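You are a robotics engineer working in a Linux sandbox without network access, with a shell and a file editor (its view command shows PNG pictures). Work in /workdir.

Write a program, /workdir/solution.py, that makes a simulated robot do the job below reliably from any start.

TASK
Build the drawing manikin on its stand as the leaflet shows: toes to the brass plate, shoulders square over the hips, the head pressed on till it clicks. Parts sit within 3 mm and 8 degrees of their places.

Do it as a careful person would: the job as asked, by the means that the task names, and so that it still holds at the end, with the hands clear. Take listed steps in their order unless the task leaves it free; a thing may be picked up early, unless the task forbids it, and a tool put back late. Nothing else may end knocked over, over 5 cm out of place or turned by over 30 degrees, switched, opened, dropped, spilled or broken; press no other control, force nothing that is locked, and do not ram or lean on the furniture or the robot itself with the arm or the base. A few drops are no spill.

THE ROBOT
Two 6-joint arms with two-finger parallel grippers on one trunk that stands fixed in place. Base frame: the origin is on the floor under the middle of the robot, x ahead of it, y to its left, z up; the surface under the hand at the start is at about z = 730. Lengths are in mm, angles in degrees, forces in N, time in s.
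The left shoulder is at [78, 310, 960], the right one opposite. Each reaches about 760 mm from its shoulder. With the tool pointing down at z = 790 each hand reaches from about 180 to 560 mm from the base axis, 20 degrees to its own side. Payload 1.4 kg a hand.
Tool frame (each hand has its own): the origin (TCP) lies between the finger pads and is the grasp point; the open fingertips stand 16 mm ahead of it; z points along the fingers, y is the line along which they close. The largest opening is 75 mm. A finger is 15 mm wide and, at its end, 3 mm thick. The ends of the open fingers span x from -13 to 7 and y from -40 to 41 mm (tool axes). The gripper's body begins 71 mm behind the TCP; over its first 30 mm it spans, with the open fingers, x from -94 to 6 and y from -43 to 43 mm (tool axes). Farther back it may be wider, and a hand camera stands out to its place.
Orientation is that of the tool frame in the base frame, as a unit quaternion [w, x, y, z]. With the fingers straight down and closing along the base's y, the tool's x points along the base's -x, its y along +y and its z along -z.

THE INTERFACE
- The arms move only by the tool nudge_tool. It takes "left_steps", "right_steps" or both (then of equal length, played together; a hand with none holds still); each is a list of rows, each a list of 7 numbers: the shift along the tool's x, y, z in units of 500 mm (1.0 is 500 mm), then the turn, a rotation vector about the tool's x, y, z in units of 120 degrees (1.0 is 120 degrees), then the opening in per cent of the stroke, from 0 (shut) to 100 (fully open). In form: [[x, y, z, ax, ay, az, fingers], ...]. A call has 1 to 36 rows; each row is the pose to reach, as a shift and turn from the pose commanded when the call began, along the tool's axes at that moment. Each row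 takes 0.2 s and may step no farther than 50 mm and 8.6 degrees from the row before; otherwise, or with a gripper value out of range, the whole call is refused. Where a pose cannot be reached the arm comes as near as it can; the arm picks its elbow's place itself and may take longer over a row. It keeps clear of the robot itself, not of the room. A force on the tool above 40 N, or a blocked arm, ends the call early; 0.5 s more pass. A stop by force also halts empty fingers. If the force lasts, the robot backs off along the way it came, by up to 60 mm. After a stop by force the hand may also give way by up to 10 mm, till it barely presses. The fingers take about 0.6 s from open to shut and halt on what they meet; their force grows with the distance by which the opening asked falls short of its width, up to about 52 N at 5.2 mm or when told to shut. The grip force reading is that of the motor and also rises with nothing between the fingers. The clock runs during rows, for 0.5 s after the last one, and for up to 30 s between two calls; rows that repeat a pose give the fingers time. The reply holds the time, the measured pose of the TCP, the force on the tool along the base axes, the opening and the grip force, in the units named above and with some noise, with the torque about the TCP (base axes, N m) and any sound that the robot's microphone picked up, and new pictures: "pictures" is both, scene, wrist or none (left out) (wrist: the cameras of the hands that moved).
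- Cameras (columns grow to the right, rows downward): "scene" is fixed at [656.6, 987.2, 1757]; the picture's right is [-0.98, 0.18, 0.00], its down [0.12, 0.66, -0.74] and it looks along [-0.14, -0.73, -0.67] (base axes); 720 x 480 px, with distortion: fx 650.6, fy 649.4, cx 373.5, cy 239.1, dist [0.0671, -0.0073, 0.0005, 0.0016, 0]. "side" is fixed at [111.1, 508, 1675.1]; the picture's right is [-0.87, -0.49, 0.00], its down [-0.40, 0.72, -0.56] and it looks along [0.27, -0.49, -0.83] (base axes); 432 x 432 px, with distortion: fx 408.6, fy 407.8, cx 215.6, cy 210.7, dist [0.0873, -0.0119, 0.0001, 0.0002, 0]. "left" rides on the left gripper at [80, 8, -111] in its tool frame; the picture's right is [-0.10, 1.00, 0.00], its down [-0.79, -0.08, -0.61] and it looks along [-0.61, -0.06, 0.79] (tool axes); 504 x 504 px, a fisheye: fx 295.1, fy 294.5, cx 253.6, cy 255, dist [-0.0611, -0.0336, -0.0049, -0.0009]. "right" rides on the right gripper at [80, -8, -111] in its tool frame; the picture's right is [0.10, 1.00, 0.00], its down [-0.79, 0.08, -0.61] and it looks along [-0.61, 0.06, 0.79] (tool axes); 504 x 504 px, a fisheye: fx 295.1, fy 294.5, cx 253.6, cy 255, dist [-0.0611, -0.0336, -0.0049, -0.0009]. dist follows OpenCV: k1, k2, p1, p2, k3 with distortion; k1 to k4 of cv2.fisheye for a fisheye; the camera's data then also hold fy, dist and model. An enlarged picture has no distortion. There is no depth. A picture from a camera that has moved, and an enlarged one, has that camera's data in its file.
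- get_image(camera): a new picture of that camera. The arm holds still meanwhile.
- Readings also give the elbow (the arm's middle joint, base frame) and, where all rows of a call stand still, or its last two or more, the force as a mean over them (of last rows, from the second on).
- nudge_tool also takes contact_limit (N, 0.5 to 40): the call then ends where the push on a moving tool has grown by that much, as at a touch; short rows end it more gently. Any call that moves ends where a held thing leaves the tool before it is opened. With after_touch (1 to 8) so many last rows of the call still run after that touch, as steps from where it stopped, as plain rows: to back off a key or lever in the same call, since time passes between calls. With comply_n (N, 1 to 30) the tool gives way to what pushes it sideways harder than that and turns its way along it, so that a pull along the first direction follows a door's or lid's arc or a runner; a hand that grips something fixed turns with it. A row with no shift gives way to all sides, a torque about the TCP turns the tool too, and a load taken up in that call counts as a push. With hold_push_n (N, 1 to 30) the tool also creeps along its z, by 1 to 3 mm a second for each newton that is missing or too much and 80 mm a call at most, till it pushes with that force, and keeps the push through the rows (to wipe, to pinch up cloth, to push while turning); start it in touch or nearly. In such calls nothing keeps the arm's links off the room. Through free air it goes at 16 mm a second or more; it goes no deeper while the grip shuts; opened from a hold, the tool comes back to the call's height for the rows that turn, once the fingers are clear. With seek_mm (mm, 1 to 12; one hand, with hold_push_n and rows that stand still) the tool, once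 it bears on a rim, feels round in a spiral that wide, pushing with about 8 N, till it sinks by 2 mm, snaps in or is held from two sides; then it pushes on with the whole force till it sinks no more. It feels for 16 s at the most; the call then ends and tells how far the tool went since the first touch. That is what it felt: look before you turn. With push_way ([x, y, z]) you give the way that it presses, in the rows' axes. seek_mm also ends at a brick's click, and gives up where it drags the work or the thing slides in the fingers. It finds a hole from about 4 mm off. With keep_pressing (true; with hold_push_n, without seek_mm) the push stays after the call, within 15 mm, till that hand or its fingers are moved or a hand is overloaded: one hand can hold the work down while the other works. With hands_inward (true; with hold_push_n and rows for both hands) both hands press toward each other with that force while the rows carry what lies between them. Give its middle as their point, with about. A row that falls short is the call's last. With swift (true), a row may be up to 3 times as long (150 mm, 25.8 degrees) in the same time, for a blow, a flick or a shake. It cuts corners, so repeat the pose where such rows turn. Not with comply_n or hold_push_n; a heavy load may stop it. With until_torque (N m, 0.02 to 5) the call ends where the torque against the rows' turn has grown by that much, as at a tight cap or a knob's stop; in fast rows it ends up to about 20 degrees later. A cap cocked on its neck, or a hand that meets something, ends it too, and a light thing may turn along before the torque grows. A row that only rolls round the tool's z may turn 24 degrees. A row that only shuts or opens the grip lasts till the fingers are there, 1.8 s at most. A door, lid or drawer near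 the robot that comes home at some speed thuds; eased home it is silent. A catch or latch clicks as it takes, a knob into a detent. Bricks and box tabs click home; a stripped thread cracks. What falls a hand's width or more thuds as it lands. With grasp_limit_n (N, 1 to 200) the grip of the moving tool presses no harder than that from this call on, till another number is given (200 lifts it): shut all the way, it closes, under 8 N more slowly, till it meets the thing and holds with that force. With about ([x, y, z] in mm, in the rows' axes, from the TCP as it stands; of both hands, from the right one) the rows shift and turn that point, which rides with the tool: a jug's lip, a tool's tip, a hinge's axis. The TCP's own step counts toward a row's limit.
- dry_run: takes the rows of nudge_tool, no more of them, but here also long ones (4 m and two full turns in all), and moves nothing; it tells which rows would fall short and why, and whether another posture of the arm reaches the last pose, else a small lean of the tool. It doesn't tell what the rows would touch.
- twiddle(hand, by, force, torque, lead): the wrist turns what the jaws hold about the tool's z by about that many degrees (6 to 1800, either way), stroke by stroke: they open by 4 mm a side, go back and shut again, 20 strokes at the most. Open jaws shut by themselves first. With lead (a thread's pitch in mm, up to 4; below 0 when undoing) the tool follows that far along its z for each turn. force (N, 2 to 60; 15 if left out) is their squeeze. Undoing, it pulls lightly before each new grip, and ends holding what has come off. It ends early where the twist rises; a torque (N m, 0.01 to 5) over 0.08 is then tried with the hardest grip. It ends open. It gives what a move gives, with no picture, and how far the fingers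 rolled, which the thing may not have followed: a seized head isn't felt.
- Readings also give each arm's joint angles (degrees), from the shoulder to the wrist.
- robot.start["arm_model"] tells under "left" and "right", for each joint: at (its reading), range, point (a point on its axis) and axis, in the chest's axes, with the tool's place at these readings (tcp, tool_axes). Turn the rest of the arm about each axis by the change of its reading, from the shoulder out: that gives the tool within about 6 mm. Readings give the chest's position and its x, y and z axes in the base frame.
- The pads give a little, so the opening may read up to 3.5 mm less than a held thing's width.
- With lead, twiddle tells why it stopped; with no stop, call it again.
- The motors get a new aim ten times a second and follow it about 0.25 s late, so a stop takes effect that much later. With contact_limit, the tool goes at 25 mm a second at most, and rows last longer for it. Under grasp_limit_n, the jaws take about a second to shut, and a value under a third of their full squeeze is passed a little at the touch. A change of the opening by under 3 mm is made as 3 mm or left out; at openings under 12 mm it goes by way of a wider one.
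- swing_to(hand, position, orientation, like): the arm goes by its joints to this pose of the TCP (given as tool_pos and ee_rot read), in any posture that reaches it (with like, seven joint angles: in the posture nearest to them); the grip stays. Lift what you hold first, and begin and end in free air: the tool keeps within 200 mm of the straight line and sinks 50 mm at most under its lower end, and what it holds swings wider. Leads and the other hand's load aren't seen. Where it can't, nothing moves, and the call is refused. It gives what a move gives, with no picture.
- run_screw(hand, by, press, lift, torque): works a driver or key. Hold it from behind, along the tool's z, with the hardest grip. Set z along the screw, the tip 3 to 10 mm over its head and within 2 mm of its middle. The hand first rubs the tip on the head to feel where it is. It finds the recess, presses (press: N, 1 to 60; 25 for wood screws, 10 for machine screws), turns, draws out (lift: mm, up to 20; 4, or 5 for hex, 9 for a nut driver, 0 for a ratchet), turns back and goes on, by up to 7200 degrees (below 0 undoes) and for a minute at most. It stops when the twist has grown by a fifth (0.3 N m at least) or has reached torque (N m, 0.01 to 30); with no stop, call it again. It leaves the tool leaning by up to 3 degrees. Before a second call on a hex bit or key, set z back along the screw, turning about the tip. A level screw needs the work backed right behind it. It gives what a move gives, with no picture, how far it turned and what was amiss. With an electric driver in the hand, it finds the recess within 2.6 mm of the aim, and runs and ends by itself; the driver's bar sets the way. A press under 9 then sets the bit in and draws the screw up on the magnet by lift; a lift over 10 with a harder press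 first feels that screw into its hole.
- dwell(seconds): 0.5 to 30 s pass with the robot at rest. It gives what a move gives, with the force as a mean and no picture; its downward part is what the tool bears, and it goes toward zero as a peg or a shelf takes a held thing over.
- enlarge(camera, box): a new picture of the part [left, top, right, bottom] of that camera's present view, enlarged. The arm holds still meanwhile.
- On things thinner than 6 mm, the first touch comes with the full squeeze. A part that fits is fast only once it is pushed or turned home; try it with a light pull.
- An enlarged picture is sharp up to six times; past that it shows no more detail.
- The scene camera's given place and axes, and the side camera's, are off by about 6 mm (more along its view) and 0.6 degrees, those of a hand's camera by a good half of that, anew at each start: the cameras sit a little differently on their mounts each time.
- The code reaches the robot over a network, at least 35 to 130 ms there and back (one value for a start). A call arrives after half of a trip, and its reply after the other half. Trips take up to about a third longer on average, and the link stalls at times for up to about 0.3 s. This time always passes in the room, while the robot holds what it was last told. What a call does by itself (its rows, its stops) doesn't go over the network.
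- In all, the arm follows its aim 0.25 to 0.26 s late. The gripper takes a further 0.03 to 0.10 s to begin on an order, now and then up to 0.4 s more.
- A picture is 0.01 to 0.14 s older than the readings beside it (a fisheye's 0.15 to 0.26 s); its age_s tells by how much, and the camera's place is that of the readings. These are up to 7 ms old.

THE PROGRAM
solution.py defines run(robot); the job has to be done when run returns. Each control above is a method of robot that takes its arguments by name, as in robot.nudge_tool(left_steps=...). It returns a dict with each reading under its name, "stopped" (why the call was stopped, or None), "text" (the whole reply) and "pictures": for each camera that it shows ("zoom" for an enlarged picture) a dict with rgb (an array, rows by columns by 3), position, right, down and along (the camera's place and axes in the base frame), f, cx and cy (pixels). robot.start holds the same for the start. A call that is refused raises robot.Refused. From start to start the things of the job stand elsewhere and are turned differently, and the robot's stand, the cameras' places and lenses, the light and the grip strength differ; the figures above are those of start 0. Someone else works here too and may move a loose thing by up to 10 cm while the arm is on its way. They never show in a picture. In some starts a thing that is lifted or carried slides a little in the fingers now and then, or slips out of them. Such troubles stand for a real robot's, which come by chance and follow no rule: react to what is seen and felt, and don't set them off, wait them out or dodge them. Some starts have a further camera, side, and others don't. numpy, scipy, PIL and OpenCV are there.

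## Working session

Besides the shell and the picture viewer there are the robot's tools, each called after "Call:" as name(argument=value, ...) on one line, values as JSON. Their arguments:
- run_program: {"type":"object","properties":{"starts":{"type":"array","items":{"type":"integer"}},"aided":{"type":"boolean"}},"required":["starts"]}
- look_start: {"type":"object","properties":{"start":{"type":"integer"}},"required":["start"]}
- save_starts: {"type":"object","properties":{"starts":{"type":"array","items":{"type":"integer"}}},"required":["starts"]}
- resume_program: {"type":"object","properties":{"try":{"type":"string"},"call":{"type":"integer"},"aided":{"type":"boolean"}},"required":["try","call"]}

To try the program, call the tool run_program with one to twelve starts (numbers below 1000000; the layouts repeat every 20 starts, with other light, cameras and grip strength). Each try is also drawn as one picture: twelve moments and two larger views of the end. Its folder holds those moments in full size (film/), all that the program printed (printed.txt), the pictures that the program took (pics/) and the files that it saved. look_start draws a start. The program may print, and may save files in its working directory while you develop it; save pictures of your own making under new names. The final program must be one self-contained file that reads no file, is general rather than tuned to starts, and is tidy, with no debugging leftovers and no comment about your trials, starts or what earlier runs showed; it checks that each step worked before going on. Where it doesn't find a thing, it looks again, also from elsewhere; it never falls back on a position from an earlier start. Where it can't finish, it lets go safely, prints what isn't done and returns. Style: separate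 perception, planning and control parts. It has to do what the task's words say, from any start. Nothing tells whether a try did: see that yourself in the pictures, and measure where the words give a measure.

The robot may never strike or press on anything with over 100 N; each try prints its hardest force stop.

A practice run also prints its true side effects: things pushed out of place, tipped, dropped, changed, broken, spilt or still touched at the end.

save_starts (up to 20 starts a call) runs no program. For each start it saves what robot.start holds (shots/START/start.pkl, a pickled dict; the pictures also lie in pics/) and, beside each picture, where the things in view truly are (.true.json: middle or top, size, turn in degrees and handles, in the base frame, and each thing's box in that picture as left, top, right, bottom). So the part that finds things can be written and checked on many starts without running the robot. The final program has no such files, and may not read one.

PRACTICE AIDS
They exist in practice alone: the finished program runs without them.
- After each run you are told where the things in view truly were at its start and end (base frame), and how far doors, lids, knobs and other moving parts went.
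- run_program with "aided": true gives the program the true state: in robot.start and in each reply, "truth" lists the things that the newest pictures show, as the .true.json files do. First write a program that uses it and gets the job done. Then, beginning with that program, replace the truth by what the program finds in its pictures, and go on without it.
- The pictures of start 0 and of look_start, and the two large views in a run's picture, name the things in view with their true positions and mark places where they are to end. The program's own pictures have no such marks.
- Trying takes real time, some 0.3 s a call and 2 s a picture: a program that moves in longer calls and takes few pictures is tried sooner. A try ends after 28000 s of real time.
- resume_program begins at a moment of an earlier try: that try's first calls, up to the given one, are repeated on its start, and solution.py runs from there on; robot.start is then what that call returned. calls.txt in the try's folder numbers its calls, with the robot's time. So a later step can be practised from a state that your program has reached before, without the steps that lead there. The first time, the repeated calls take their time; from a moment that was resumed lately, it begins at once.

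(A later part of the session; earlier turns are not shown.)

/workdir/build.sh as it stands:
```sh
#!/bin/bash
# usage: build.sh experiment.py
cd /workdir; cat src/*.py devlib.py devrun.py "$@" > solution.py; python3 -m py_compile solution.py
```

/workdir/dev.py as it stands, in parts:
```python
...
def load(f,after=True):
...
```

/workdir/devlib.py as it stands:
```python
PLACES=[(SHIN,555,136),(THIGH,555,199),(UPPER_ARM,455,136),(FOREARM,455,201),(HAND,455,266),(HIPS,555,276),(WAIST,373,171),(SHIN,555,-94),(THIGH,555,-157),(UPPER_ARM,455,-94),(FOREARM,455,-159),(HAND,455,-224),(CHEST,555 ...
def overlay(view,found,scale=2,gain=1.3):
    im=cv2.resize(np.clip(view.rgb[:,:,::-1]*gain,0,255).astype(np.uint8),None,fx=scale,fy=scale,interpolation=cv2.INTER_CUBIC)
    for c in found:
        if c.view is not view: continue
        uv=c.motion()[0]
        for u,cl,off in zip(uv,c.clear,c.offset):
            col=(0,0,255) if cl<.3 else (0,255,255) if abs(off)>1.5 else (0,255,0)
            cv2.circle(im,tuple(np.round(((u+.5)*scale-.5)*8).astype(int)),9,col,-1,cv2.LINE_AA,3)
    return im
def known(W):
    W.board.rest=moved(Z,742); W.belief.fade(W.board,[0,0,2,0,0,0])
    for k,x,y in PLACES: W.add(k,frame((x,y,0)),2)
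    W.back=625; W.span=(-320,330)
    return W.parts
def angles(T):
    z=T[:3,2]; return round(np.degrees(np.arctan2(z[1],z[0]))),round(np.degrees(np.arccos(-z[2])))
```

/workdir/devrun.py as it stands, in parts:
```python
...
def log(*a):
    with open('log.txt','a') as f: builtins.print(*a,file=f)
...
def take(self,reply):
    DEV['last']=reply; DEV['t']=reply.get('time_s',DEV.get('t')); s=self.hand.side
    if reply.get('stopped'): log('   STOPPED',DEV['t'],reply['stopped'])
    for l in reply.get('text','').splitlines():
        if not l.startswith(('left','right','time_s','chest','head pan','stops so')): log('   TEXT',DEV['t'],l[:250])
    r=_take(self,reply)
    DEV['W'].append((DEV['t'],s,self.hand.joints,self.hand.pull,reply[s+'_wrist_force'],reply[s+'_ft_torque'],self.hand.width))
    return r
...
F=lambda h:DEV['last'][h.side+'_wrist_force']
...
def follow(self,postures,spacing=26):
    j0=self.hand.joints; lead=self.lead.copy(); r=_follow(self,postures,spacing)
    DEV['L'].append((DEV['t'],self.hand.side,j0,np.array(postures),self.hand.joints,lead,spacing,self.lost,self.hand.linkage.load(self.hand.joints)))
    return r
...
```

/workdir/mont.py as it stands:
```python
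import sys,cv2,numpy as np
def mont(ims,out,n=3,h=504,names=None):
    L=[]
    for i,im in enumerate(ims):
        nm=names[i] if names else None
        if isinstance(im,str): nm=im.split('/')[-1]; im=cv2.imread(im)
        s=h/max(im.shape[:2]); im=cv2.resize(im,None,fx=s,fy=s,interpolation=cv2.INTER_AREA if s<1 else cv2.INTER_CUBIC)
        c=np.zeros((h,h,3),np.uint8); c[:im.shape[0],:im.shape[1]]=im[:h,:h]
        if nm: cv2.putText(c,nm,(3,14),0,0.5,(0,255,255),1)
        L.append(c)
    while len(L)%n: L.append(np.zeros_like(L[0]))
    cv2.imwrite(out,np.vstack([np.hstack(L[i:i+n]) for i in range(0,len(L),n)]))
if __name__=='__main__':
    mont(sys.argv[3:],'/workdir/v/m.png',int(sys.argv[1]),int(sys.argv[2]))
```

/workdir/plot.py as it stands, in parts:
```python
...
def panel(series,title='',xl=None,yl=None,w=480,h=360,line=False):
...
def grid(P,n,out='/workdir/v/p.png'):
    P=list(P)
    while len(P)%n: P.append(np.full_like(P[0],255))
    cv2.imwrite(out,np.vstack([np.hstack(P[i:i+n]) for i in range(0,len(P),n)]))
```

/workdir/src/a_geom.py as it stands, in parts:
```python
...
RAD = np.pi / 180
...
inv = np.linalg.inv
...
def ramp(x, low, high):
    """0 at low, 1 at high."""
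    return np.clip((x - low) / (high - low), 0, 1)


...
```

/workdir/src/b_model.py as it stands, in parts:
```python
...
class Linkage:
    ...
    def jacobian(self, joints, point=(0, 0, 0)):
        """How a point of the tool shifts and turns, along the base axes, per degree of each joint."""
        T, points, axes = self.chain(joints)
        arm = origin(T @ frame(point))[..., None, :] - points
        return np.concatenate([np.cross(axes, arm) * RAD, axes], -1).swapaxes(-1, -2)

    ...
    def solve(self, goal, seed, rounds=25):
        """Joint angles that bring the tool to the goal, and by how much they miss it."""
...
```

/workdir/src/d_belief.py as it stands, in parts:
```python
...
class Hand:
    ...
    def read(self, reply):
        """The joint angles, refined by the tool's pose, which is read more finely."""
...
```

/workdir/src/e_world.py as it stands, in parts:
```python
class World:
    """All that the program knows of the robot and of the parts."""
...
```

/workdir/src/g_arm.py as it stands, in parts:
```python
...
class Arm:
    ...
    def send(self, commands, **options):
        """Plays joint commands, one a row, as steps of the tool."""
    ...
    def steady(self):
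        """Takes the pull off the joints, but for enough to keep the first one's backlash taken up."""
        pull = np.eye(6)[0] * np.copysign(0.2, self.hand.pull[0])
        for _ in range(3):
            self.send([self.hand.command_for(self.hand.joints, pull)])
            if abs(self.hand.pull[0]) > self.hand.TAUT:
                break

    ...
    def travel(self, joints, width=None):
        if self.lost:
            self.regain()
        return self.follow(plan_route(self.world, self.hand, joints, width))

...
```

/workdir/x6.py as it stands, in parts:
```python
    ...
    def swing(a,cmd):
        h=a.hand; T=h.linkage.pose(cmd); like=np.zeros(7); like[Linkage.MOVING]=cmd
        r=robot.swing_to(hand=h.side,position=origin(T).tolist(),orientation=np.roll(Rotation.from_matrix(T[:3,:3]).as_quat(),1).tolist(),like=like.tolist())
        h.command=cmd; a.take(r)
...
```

```bash
cd /workdir && cat > t9.py <<'E'
exec(open('dev.py').read())
d,a,b=sys.argv[1],float(sys.argv[2]),float(sys.argv[3])
st=pickle.load(open('shots/2/start.pkl','rb')); Wd=World(st); H={h.side:h for h in Wd.hands}
W,L=pickle.load(open(d+'/W.pkl','rb')); last=None
for t,s,j,p,f,tq,w in W:
    if a<t<b:
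        tau=-(H[s].linkage.jacobian(j).T@np.r_[np.array(f)/RAD/1000,tq])
        print(round(t,1),s[0],j[1:5],'pull',p[1:5],'d',(j-last)[1:4] if last is not None else '','tau',tau[1:4]); last=j
E
python3 t9.py runs/015_start5 1535 1640; echo; python3 t9.py runs/015_start5 1712 1800
```

```text
1537.3 r [62.33 48.07 81.74 32.52] pull [-0.42 -0.11  0.7   0.02] d  tau [0.66 1.24 1.01]
1540.9 r [61.59 62.56 61.65 31.46] pull [ 0.21 -0.55  0.16  0.15] d [ -0.75  14.5  -20.09] tau [-0.46 -0.99 -0.74]
1542.7 r [62.7  64.55 56.75 31.5 ] pull [-0.24 -0.41  0.11  0.04] d [ 1.12  1.99 -4.9 ] tau [-1.14 -1.34 -0.71]
1543.5 r [62.74 64.46 56.65 31.47] pull [-0.04  0.09  0.1   0.02] d [ 0.04 -0.09 -0.11] tau [0.63 1.08 0.71]
1550.4 r [62.74 64.49 56.59 31.48] pull [ 0.06 -0.58 -0.22  0.01] d [-0.    0.03 -0.06] tau [0.44 0.27 0.03]
1557.0 r [62.73 64.46 56.54 31.48] pull [ 0.01 -0.52 -0.21  0.02] d [-0.01 -0.03 -0.05] tau [-0.53 -0.79 -0.49]
1563.7 r [62.71 64.31 56.73 31.51] pull [-0.22 -0.4  -0.41 -0.02] d [-0.03 -0.16  0.2 ] tau [-0.67 -0.92 -0.54]
1570.3 r [62.65 64.32 56.4  31.5 ] pull [-0.63 -0.56  0.18  0.01] d [-0.05  0.01 -0.33] tau [0.7  1.44 1.  ]
1576.9 r [62.65 64.37 56.48 31.47] pull [-1.09  0.21  0.24  0.02] d [-0.01  0.05  0.08] tau [0.18 0.87 0.77]
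1583.6 r [62.62 64.36 56.53 31.49] pull [-0.66  0.02  0.08 -0.02] d [-0.03 -0.    0.05] tau [-0.6  -0.09  0.21]
1590.2 r [62.51 64.66 56.34 31.51] pull [-1.   -0.29  0.38 -0.02] d [-0.1   0.3  -0.19] tau [0.83 1.99 1.46]
1596.8 r [62.49 64.59 56.45 31.51] pull [-0.65 -0.48 -0.24  0.01] d [-0.02 -0.07  0.1 ] tau [-0.37 -0.34 -0.16]
1603.5 r [62.43 64.51 56.51 31.49] pull [-0.86 -0.47 -0.16  0.01] d [-0.06 -0.09  0.07] tau [-0.32 -0.28 -0.1 ]
1610.1 r [62.43 64.58 56.04 31.5 ] pull [ 0.35 -0.62  0.14  0.01] d [ 0.    0.07 -0.47] tau [0.46 1.03 0.73]
1616.7 r [62.39 65.72 56.17 31.49] pull [-1.06 -0.65  0.29 -0.01] d [-0.05  1.14  0.13] tau [-0.28  0.39  0.51]
1623.3 r [62.42 65.79 55.76 31.48] pull [ 0.55 -0.62  0.04  0.02] d [ 0.03  0.08 -0.42] tau [0.51 0.91 0.57]
1630.0 r [62.43 65.82 55.69 31.49] pull [ 0.53 -0.58 -0.29  0.01] d [ 0.01  0.03 -0.06] tau [ 0.26 -0.33 -0.47]
1636.6 r [62.44 65.81 55.68 31.5 ] pull [ 0.53 -0.54 -0.34  0.  ] d [ 0.02 -0.02 -0.01] tau [-0.3  -0.42 -0.27]

1714.2 r [41.59 44.33 51.01 42.66] pull [-0.17 -0.06 -0.3   0.09] d  tau [0.97 1.4  1.1 ]
1715.1 r [41.55 44.39 51.06 42.7 ] pull [ 0.03 -0.06 -0.04 -0.04] d [-0.03  0.06  0.05] tau [0.68 0.64 0.38]
1717.8 r [48.67 35.01 58.81 39.15] pull [-0.74  0.52 -0.22  0.27] d [ 7.12 -9.38  7.75] tau [1.11 1.56 1.37]
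1718.6 r [48.58 35.4  58.19 38.95] pull [ 0.09 -0.39  0.61  0.19] d [-0.09  0.4  -0.63] tau [-0.54 -1.11 -1.14]
1725.8 r [48.68 35.29 58.19 39.01] pull [ 0.69 -0.44 -0.6  -0.04] d [ 0.09 -0.12  0.  ] tau [ 0.18 -0.16 -0.36]
1732.4 r [48.67 35.32 58.12 38.99] pull [ 0.73 -0.58 -0.52  0.04] d [-0.    0.03 -0.07] tau [ 0.05 -0.28 -0.43]
1739.0 r [48.68 35.29 58.09 39.  ] pull [ 0.66 -0.53 -0.54  0.01] d [ 0.01 -0.02 -0.03] tau [-0.04 -0.22 -0.29]
1745.7 r [48.7  35.28 58.06 39.  ] pull [ 0.61 -0.54 -0.54  0.01] d [ 0.02 -0.01 -0.02] tau [-0.42 -0.45 -0.35]
1752.3 r [48.74 35.22 58.08 38.98] pull [ 0.55 -0.49 -0.56  0.03] d [ 0.04 -0.06  0.01] tau [ 0.17 -0.21 -0.41]
1758.9 r [48.75 35.22 58.05 38.98] pull [ 0.52 -0.55 -0.5   0.01] d [ 0.01  0.   -0.03] tau [-1.15 -1.74 -1.58]
1765.6 r [48.8  35.13 58.02 38.99] pull [ 0.45 -0.46 -0.51  0.01] d [ 0.05 -0.09 -0.02] tau [-0.82 -1.41 -1.37]
1772.2 r [48.89 35.01 58.   39.03] pull [ 0.19 -0.43 -0.44 -0.03] d [ 0.09 -0.12 -0.02] tau [0.68 0.88 0.7 ]
1778.8 r [48.86 34.79 57.95 38.98] pull [-0.38 -0.34 -0.24  0.04] d [-0.02 -0.21 -0.05] tau [-1.55 -2.   -1.65]
1785.5 r [48.86 34.99 58.28 38.9 ] pull [-1.1   0.12  0.2   0.06] d [-0.    0.19  0.33] tau [-0.47 -0.37 -0.15]
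1792.1 r [48.83 35.11 58.05 38.86] pull [ 0.65 -0.67 -0.34  0.05] d [-0.03  0.12 -0.23] tau [1.3  1.26 0.82]
1798.7 r [48.81 35.21 57.99 38.82] pull [ 0.34 -0.65 -0.42  0.06] d [-0.02  0.1  -0.06] tau [-0.92 -1.08 -0.83]
```

```bash
cd /workdir && python3 - <<'E'
s=open('x6.py').read()
i=s.index("    try:")
s=s[:i]+'''    try:
        h=W.hands[0]; a=b.arms[h]; a.travel(h.home); rng=np.random.default_rng(0); D=[]
        for k,q in enumerate(([5,20,100,5,92,2],[5,30,56,43,92,2],[25,30,56,43,42,-37],[25,30,64,57,31,-95])):
            q=np.array(q,float); a.follow([q]); a.steady(); j0=h.joints
            for mode in ('plain','dither','swing','dither2','long','same'):
                for i in range(14):
                    p=rng.uniform(-1,1,6)*[.25,.8,.4,.4,0,0]*(mode!='same'); cmd=j0+p; d=np.eye(6)[5]*.5
                    if mode in('plain','same'): a.send([cmd]*5)
                    elif mode=='long': a.send([cmd]*18)
                    elif mode=='dither': a.send([cmd+d,cmd-d]*4+[cmd]*4)
                    elif mode=='dither2': d=np.array([0,.3,0,0,.6,.7]); a.send([cmd+d,cmd-d]*4+[cmd]*4)
                    else: swing(a,cmd); a.take(robot.dwell(seconds=.6))
                    r=a.reply; D.append((k,mode,cmd,h.read(r),np.r_[r['left_wrist_force'],r['left_ft_torque']]))
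        pickle.dump(D,open('D.pkl','wb'))
    except Exception: print(traceback.format_exc()[-500:]); log(traceback.format_exc())
'''
open('x7.py','w').write(s)
E
./build.sh x7.py
```

```text
(no output)
```

Call:
run_program(starts=[2], aided=true)

```text
start 2: the program ran to its end; ended at 903 s after 405 calls; force stops 0; side effects: none; picture: runs/017_start2/film.png
truly, at the start (base frame, mm): manikin shin middle [544.0, 136.0, 792.0], turned -90.0 degrees; manikin thigh middle [555.0, 199.0, 788.0], turned -90.0 degrees; manikin upper arm middle [455.0, 136.0, 776.0], turned -90.0 degrees; manikin forearm middle [455.0, 201.0, 770.0], turned -90.0 degrees; manikin hand middle [455.0, 266.0, 764.0], turned -90.0 degrees; manikin shin middle [544.0, -94.0, 792.0], turned -90.0 degrees; manikin thigh middle [555.0, -157.0, 788.0], turned -90.0 degrees; manikin upper arm middle [455.0, -94.0, 776.0], turned -90.0 degrees; manikin forearm middle [455.0, -159.0, 770.0], turned -90.0 degrees; manikin hand middle [455.0, -224.0, 764.0], turned -90.0 degrees; manikin hips middle [555.0, 276.0, 777.0], turned -90.0 degrees; manikin waist middle [373.0, 171.0, 751.0], turned -90.0 degrees; manikin chest middle [555.0, -264.0, 785.0], turned -90.0 degrees; manikin head middle [373.0, -129.0, 764.0], turned 180.0 degrees; rinsing cup middle [375.0, 441.0, 763.0], turned -90.0 degrees; clamp knob middle [365.0, 536.0, 750.0], turned 180.0 degrees
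truly, at the end (base frame, mm): manikin shin middle [544.0, 136.0, 792.0], turned -90.0 degrees; manikin thigh middle [555.0, 199.0, 788.0], turned -90.0 degrees; manikin upper arm middle [455.0, 136.0, 776.0], turned -90.0 degrees; manikin forearm middle [455.0, 201.0, 770.0], turned -90.0 degrees; manikin hand middle [455.0, 266.0, 764.0], turned -90.0 degrees; manikin shin middle [544.0, -94.0, 792.0], turned -90.0 degrees; manikin thigh middle [555.0, -157.0, 788.0], turned -90.0 degrees; manikin upper arm middle [455.0, -94.0, 776.0], turned -90.0 degrees; manikin forearm middle [455.0, -159.0, 770.0], turned -90.0 degrees; manikin hand middle [455.0, -224.0, 764.0], turned -90.0 degrees; manikin hips middle [555.0, 276.0, 777.0], turned -90.0 degrees; manikin waist middle [373.0, 171.0, 751.0], turned -90.0 degrees; manikin chest middle [555.0, -264.0, 785.0], turned -90.0 degrees; manikin head middle [373.0, -129.0, 764.0], turned 180.0 degrees; manikin parts board middle [485.0, -99.0, 741.0], turned -90.0 degrees; manikin stand middle [520.0, 21.0, 760.0], turned -90.0 degrees
```

```bash
cd /workdir; cat > t10.py <<'E'
exec(open('dev.py').read())
from plot import *
st=pickle.load(open('shots/2/start.pkl','rb')); h=World(st).hands[0]
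D=pickle.load(open('runs/017_start2/D.pkl','rb')); P=[]
for k in range(4):
    R=[d for d in D if d[0]==k]; J=h.linkage.jacobian(R[0][3]); print(k,np.linalg.svd(J*np.array([1,1,1,3,3,3])[:,None])[1])
    pull=np.array([d[2]-d[3] for d in R]); F=np.array([d[4] for d in R]); tau=-(F*[1/RAD/1000]*1 if 0 else np.c_[F[:,:3]/RAD/1000,F[:,3:]])@J; Q=np.array([d[3] for d in R])
    for m in range(6):
        s=slice(14*m,14*m+14); print('  ',R[14*m][1],'sd tau',tau[s].std(0),'sd q',Q[s].std(0))
    C=np.linalg.lstsq(np.c_[pull[:,:4],np.ones(len(R))],tau,rcond=None)[0]; print(C.T); res=tau-np.c_[pull[:,:4],np.ones(len(R))]@C; print('res',res.std(0))
    x=np.arange(len(R))
    P.append(panel([(x,pull[:,2]),(x,tau[:,2]),(x,Q[:,2]-Q[0,2]),(x,Q[:,3]-Q[0,3])],f'{k}: J3 pull(b) tau(r) q3(g) q4(o)',yl=(-2,2),line=True,w=660,h=330))
grid(P,2)
E
python3 t10.py
```

```text
0 [13.28 10.3   3.95  3.14  2.01  1.16]
   plain sd tau [0.3  0.43 0.57 0.31 0.1  0.03] sd q [0.07 0.03 0.04 0.05 0.03 0.01]
   dither sd tau [0.36 0.41 0.68 0.39 0.11 0.02] sd q [0.1  0.03 0.05 0.04 0.02 0.01]
   swing sd tau [0.31 0.45 0.57 0.33 0.11 0.04] sd q [0.1  0.03 0.04 0.03 0.01 0.01]
   dither2 sd tau [0.33 0.5  0.73 0.42 0.09 0.03] sd q [0.09 0.03 0.04 0.04 0.04 0.01]
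   long sd tau [0.26 0.42 0.62 0.35 0.08 0.02] sd q [0.1  0.04 0.06 0.04 0.01 0.01]
   same sd tau [0.24 0.28 0.28 0.14 0.08 0.03] sd q [0.   0.   0.01 0.02 0.   0.  ]
[[ 0.07  0.03 -0.38 -0.2   0.  ]
 [ 1.06  0.46  0.83  0.01 -0.04]
 [ 0.87 -0.18  1.43  0.04 -0.08]
 [ 0.35 -0.24  0.81  0.07 -0.05]
 [-0.03 -0.01  0.12  0.07  0.  ]
 [-0.03 -0.01 -0.03 -0.02  0.  ]]
res [0.29 0.34 0.5  0.27 0.09 0.03]
1 [12.89 10.68  4.61  3.16  2.09  0.7 ]
   plain sd tau [0.23 0.44 0.74 0.59 0.06 0.02] sd q [0.09 0.03 0.04 0.03 0.04 0.04]
   dither sd tau [0.27 0.63 0.96 0.75 0.08 0.03] sd q [0.08 0.02 0.05 0.04 0.04 0.04]
   swing sd tau [0.32 0.73 1.09 0.83 0.09 0.04] sd q [0.1  0.02 0.16 0.04 0.04 0.03]
   dither2 sd tau [0.18 0.81 1.21 0.92 0.05 0.02] sd q [0.08 0.04 0.08 0.02 0.01 0.01]
   long sd tau [0.2  0.77 1.21 0.92 0.07 0.03] sd q [0.08 0.05 0.13 0.03 0.03 0.03]
   same sd tau [0.27 0.27 0.26 0.18 0.09 0.03] sd q [0.01 0.01 0.12 0.02 0.02 0.01]
[[ 0.07 -0.    0.   -0.32  0.04]
 [ 0.66  0.09  1.01 -0.7  -0.12]
 [ 1.34 -0.32  1.35 -0.98 -0.22]
 [ 1.13 -0.4   0.95 -0.67 -0.18]
 [ 0.05  0.    0.    0.09 -0.01]
 [ 0.08  0.01  0.   -0.03  0.  ]]
res [0.26 0.71 1.07 0.8  0.08 0.03]
2 [12.43 10.44  4.75  2.45  2.19  0.58]
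   plain sd tau [0.6  0.71 1.03 0.72 0.17 0.11] sd q [0.11 0.03 0.25 0.03 0.01 0.04]
   dither sd tau [0.6  0.78 1.29 0.97 0.2  0.15] sd q [0.07 0.02 0.1  0.03 0.02 0.03]
   swing sd tau [0.58 0.62 0.9  0.66 0.2  0.1 ] sd q [0.08 0.04 0.11 0.02 0.02 0.04]
   dither2 sd tau [0.57 0.7  1.09 0.8  0.18 0.13] sd q [0.07 0.03 0.11 0.04 0.02 0.04]
   long sd tau [0.59 0.47 0.85 0.7  0.22 0.12] sd q [0.11 0.04 0.07 0.04 0.01 0.04]
   same sd tau [0.17 0.31 0.25 0.17 0.07 0.03] sd q [0.01 0.01 0.09 0.03 0.02 0.01]
[[ 2.84 -0.36  0.39 -0.55 -0.01]
 [ 2.46  0.05  0.83 -0.13 -0.01]
 [ 4.3  -0.54  1.16 -0.39  0.02]
 [ 3.22 -0.59  0.8  -0.3   0.03]
 [-0.76  0.21 -0.09  0.18 -0.01]
 [ 0.55 -0.12  0.12 -0.02  0.01]]
res [0.48 0.59 0.86 0.61 0.14 0.09]
3 [11.73  9.91  4.82  2.67  1.95  0.56]
   plain sd tau [0.77 0.56 0.91 0.64 0.16 0.14] sd q [0.08 0.03 0.04 0.04 0.02 0.04]
   dither sd tau [0.52 0.37 0.47 0.33 0.13 0.07] sd q [0.08 0.04 0.06 0.04 0.02 0.04]
   swing sd tau [0.48 0.37 0.5  0.38 0.13 0.09] sd q [0.08 0.03 0.05 0.03 0.02 0.02]
   dither2 sd tau [0.79 0.57 0.96 0.66 0.14 0.13] sd q [0.09 0.03 0.06 0.02 0.01 0.09]
   long sd tau [0.85 0.55 0.95 0.67 0.17 0.14] sd q [0.1  0.03 0.08 0.07 0.02 0.05]
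   same sd tau [0.29 0.23 0.15 0.06 0.08 0.02] sd q [0.   0.02 0.05 0.02 0.01 0.  ]
[[ 1.8  -0.5   1.22  0.13  0.04]
 [ 0.73  0.27  1.21  0.29  0.02]
 [ 1.32 -0.26  1.97  0.49  0.03]
 [ 0.88 -0.39  1.27  0.36  0.02]
 [-0.29  0.2  -0.06  0.02 -0.01]
 [ 0.18 -0.09  0.27  0.12  0.01]]
res [0.57 0.38 0.61 0.42 0.11 0.09]
```

View /workdir/v/p.png

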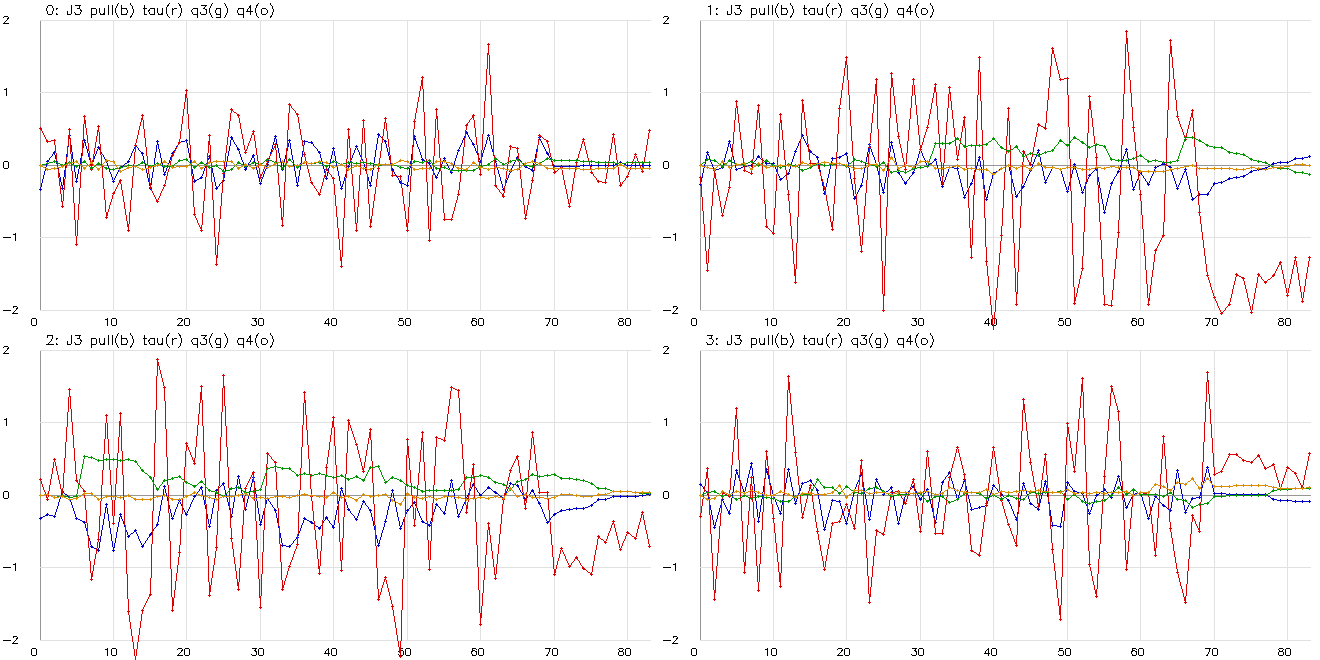

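```bash
cd /workdir && python3 - <<'E'
s=open('x6.py').read()
i=s.index("    try:")
s=s[:i]+'''    try:
        h=W.hands[0]; a=b.arms[h]; a.travel(h.home); D=[]
        q=np.array([5,30,56,43,92,2.]); a.follow([q]); a.steady(); j0=h.joints
        r_=np.r_[np.linspace(0,1,17),np.linspace(1,-1,33)[1:],np.linspace(-1,0,17)[1:]]
        for k,d in enumerate(([0,.8,0,0,0,0],[0,0,0,0,0,.6],[0,0,0,.8,0,0],[0,-.5,1,-.5,0,0],[.25,0,0,0,0,0],[0,0,.4,0,0,0])):
            for x in r_:
                cmd=j0+x*np.array(d); a.send([cmd]*4)
                r=a.reply; D.append((k,x,cmd,h.read(r),np.r_[r['left_wrist_force'],r['left_ft_torque']]))
        pickle.dump(D,open('D.pkl','wb'))
    except Exception: print(traceback.format_exc()[-500:]); log(traceback.format_exc())
'''
open('x7.py','w').write(s)
E
./build.sh x7.py
```

```text
(no output)
```

Call:
run_program(starts=[2], aided=true)

```text
start 2: the program ran to its end; ended at 572 s after 393 calls; force stops 0; side effects: none; picture: runs/018_start2/film.png
truly, at the start (base frame, mm): manikin shin middle [544.0, 136.0, 792.0], turned -90.0 degrees; manikin thigh middle [555.0, 199.0, 788.0], turned -90.0 degrees; manikin upper arm middle [455.0, 136.0, 776.0], turned -90.0 degrees; manikin forearm middle [455.0, 201.0, 770.0], turned -90.0 degrees; manikin hand middle [455.0, 266.0, 764.0], turned -90.0 degrees; manikin shin middle [544.0, -94.0, 792.0], turned -90.0 degrees; manikin thigh middle [555.0, -157.0, 788.0], turned -90.0 degrees; manikin upper arm middle [455.0, -94.0, 776.0], turned -90.0 degrees; manikin forearm middle [455.0, -159.0, 770.0], turned -90.0 degrees; manikin hand middle [455.0, -224.0, 764.0], turned -90.0 degrees; manikin hips middle [555.0, 276.0, 777.0], turned -90.0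 degrees; manikin waist middle [373.0, 171.0, 751.0], turned -90.0 degrees; manikin chest middle [555.0, -264.0, 785.0], turned -90.0 degrees; manikin head middle [373.0, -129.0, 764.0], turned 180.0 degrees; rinsing cup middle [375.0, 441.0, 763.0], turned -90.0 degrees; clamp knob middle [365.0, 536.0, 750.0], turned 180.0 degrees
truly, at the end (base frame, mm): manikin shin middle [544.0, 136.0, 792.0], turned -90.0 degrees; manikin thigh middle [555.0, 199.0, 788.0], turned -90.0 degrees; manikin upper arm middle [455.0, 136.0, 776.0], turned -90.0 degrees; manikin forearm middle [455.0, 201.0, 770.0], turned -90.0 degrees; manikin hand middle [455.0, 266.0, 764.0], turned -90.0 degrees; manikin shin middle [544.0, -94.0, 792.0], turned -90.0 degrees; manikin thigh middle [555.0, -157.0, 788.0], turned -90.0 degrees; manikin upper arm middle [455.0, -94.0, 776.0], turned -90.0 degrees; manikin forearm middle [455.0, -159.0, 770.0], turned -90.0 degrees; manikin hand middle [455.0, -224.0, 764.0], turned -90.0 degrees; manikin hips middle [555.0, 276.0, 777.0], turned -90.0 degrees; manikin waist middle [373.0, 171.0, 751.0], turned -90.0 degrees; manikin chest middle [555.0, -264.0, 785.0], turned -90.0 degrees; manikin head middle [373.0, -129.0, 764.0], turned 180.0 degrees; manikin parts board middle [485.0, -99.0, 741.0], turned -90.0 degrees; painted canvas middle [595.0, 471.0, 807.0], turned -90.0 degrees
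```

```bash
cd /workdir; cat > t10.py <<'E'
exec(open('dev.py').read())
from plot import *
st=pickle.load(open('shots/2/start.pkl','rb')); h=World(st).hands[0]
D=pickle.load(open('runs/018_start2/D.pkl','rb')); P=[]
for k in range(6):
    R=[d for d in D if d[0]==k]; J=h.linkage.jacobian(R[0][3])
    pull=np.array([d[2]-d[3] for d in R]); F=np.array([d[4] for d in R]); tau=-(np.c_[F[:,:3]/RAD/1000,F[:,3:]])@J; Q=np.array([d[3] for d in R])
    x=np.arange(len(R))
    P.append(panel([(x,[d[1] for d in R]),(x,tau[:,2]),(x,Q[:,2]-Q[0,2]),(x,tau[:,1]-tau[:,2]*.6)],f'{["J2","J6","J4","weak","J1","J3"][k]}: ramp(b) tau3(r) q3(g) tau2-.6tau3(o)',yl=(-2.5,2.5),line=True,w=660,h=320))
grid(P,2)
E
python3 t10.py
```

```text
(no output)
```

View /workdir/v/p.png

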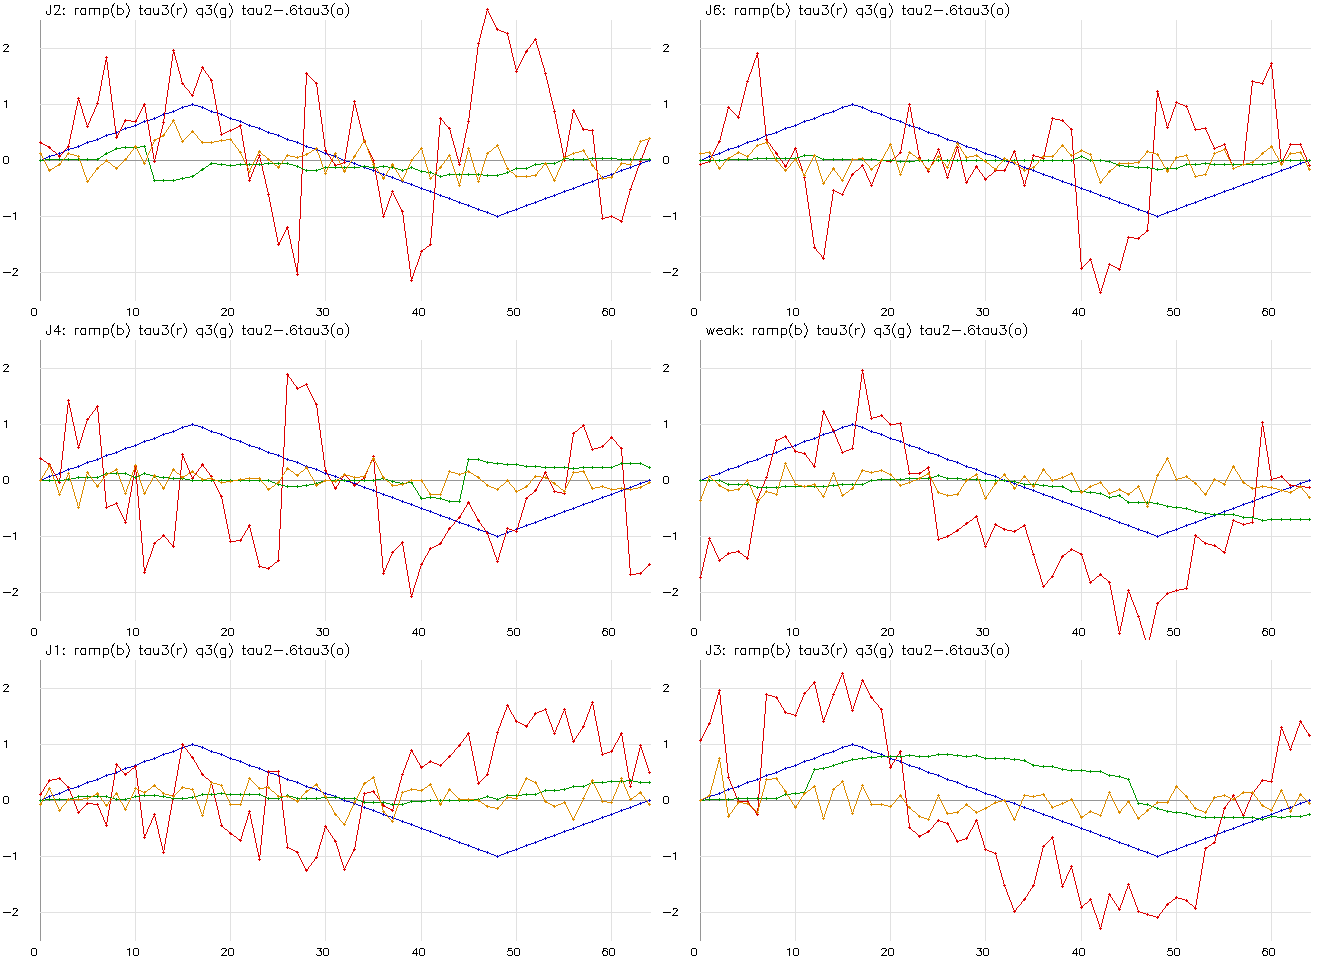

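```bash
cd /workdir && cat > t11.py <<'E'
exec(open('dev.py').read())
from plot import *
rows=[]
for d in sorted(glob.glob('runs/015_start*')):
    st=pickle.load(open(f'shots/{d[-1]}/start.pkl','rb')); H={h.side:h for h in World(st).hands}
    W,L=pickle.load(open(d+'/W.pkl','rb'))
    for a,b in zip(W,W[1:]):
        t,s,j,p,f,tq,w=b
        if a[1]==s and 6<t-a[0]<7.2 and np.abs(p).max()<1.5 and np.abs(j-a[2]).max()<1.5 and not(d[-1]=='2' and t>2615):
            J=H[s].linkage.jacobian(j); J[:3]/=RAD*1000
            rows.append((j,p,a[3],(j-a[2])/(t-a[0]),-np.r_[f,tq],inv(J.T),J))
q,p,p0,v,F,G,J=map(np.array,zip(*rows)); print(len(q))
A=(G[:,:3]*p[:,None]).reshape(-1,6); a=np.linalg.lstsq(A,F[:,:3].ravel(),rcond=None)[0]; print('force gains',a)
A=(G[:,3:]*p[:,None]).reshape(-1,6); a2=np.linalg.lstsq(A,F[:,3:].ravel(),rcond=None)[0]; print('torque gains',a2,F[:,3:].std(0))
res=F[:,:3]-(G[:,:3]*p[:,None])@a
e=np.linalg.solve(G[:,:3,:3],res[...,None])[...,0]/a[:3]   # pull errors of J1..J3
P=[]
for lo,hi in((30,66),(66,85),(85,140)):
    m=(q[:,2]>lo)&(q[:,2]<=hi); steady=m&(np.abs(p-p0).max(1)<.3)
    print(lo,hi,m.sum(),'pull err mean',e[m].mean(0),'sd',e[m].std(0),'corr',np.corrcoef(e[m].T)[1,2],'slips',(np.abs(v[m][:,1:4])*6.6>.28).mean(0))
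    ok=m&(np.abs(v[:,1:4]).max(1)*6.6<.28)
    for j in (0,1,2,3):
        A=np.c_[p[ok,j],p[ok,j]-p0[ok,j],e[ok,min(j,2)],np.ones(ok.sum())]; c=np.linalg.lstsq(A,v[ok,j],rcond=None)[0]; print('   J',j+1,(c*1000).round(1),'res',((v[ok,j]-A@c).std()*6.6).round(3))
    P.append(panel([(p[m,2],v[m,2]*6.6)],f'J3 {lo}-{hi} step vs believed',xl=(-1.5,1.5),yl=(-.5,.7),w=440,h=300))
    P.append(panel([(p[m,2]+e[m,2],v[m,2]*6.6)],'vs measured',xl=(-1.5,1.5),yl=(-.5,.7),w=440,h=300))
    P.append(panel([(e[m,2],e[m,1])],'e2 vs e3',xl=(-1.5,1.5),yl=(-1.5,1.5),w=440,h=300))
grid(P,3)
E
python3 t11.py
```

```text
1112
force gains [ 0.29  0.56 -0.1  -0.38 -0.8  -1.68]
torque gains [-0.07 -0.02 -0.02 -0.01 -0.07  0.06] [0.03 0.04 0.03]
30 66 139 pull err mean [ 0.14 -0.09 -0.37] sd [1.06 0.52 2.74] corr -0.24087853391709602 slips [0.   0.12 0.1 ]
   J 1 [12.5  6.5 -1.   0.6] res 0.042
   J 2 [ 8.8 -5.3  2.2 -0.7] res 0.035
   J 3 [ 8.7 -8.7 -0.9  4.3] res 0.077
   J 4 [ 9.7 -0.4  1.4  1.6] res 0.067
66 85 492 pull err mean [ 0.03  0.18 -0.4 ] sd [0.87 0.46 2.42] corr -0.23796651316112458 slips [0. 0. 0.]
   J 1 [29.7 -8.2  1.3  0.5] res 0.058
   J 2 [ 7.9 -1.8  1.7  0.1] res 0.029
   J 3 [ 12.4 -16.   -2.2   0.1] res 0.05
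   J 4 [3.5 1.5 0.8 0.4] res 0.044
85 140 469 pull err mean [ 0.    0.05 -0.07] sd [0.73 0.37 2.04] corr -0.20917202179002073 slips [0. 0. 0.]
   J 1 [25.2 -4.   1.7 -0.1] res 0.059
   J 2 [8.5 2.3 1.5 0. ] res 0.032
   J 3 [ 13.  -11.7  -1.9   1.6] res 0.042
   J 4 [ -2.6 -22.4   0.3  -1.2] res 0.054
```

View /workdir/v/p.png

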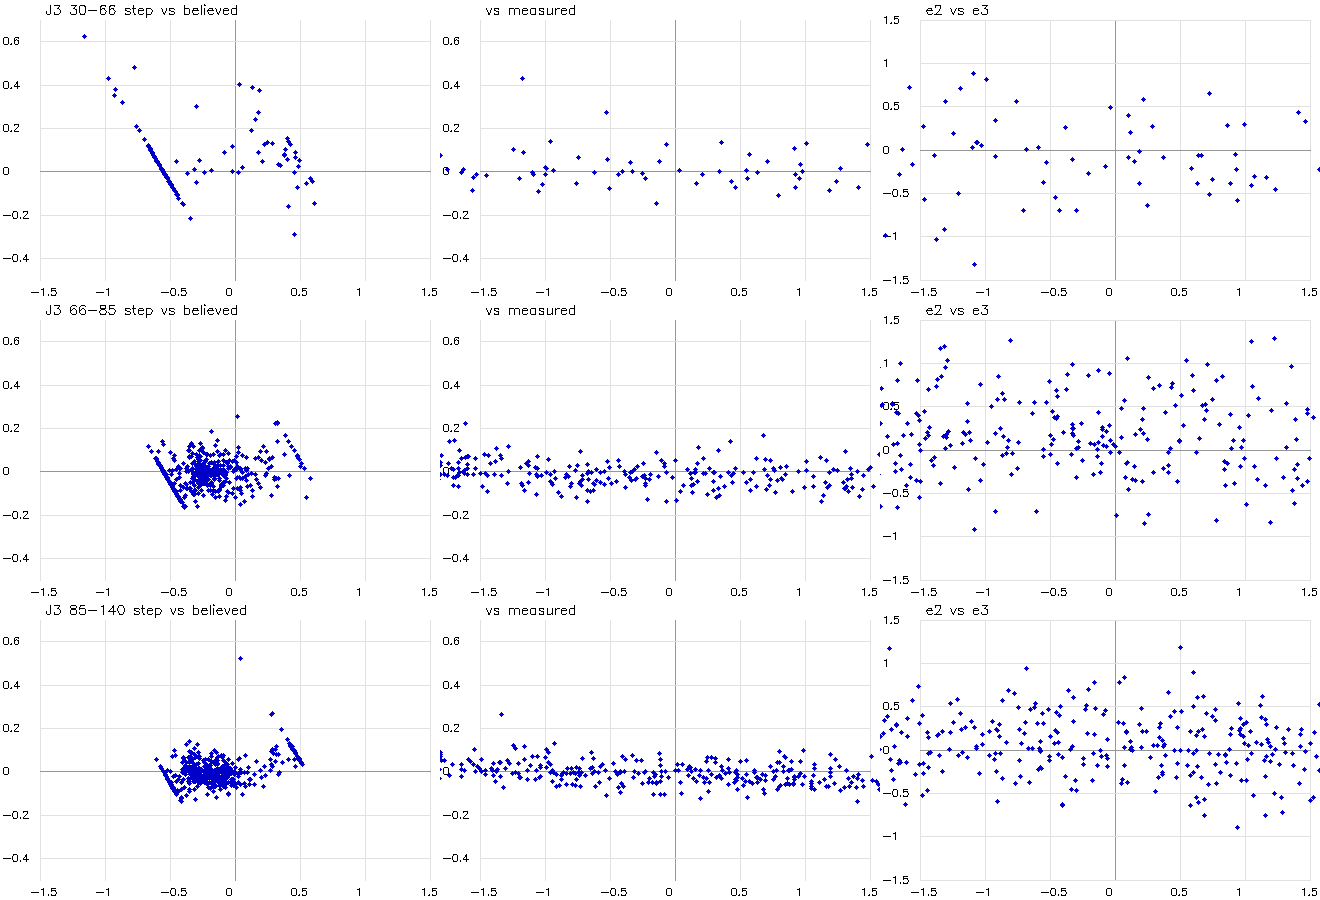

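```bash
cd /workdir && sed -i "s/^res=F\[:,:3\]/a=np.array([.65,.65,.65,.07,.07,.07]); res=F[:,:3]/" t11.py && python3 t11.py | tail -15
```

```text
30 66 139 pull err mean [ 0.09 -0.15  0.35] sd [0.4  0.46 0.58] corr -0.0873373998852384 slips [0.   0.12 0.1 ]
   J 1 [11.1  8.2 -1.3  0.4] res 0.042
   J 2 [ 9.6 -5.2  1.6 -0.5] res 0.035
   J 3 [15.2 -8.3 10.1  3.7] res 0.074
   J 4 [  3.2  -1.4 -12.1   3.3] res 0.063
66 85 492 pull err mean [ 0.02 -0.09  0.16] sd [0.39 0.37 0.4 ] corr 0.1787368208623544 slips [0. 0. 0.]
   J 1 [32.  -8.9  4.   0.5] res 0.058
   J 2 [ 8.5 -1.9  1.7  0.2] res 0.03
   J 3 [ 24.8 -16.1  16.5   1.1] res 0.046
   J 4 [-1.   2.4 -7.   0.2] res 0.042
85 140 469 pull err mean [ 0.   -0.12  0.12] sd [0.35 0.31 0.31] corr 0.2549169726394539 slips [0. 0. 0.]
   J 1 [28.4 -4.6  5.2 -0.1] res 0.058
   J 2 [9.  2.2 2.3 0.1] res 0.032
   J 3 [ 24.4 -10.9  14.4   1.9] res 0.04
   J 4 [ -7.3 -20.  -10.5  -0.6] res 0.049
```

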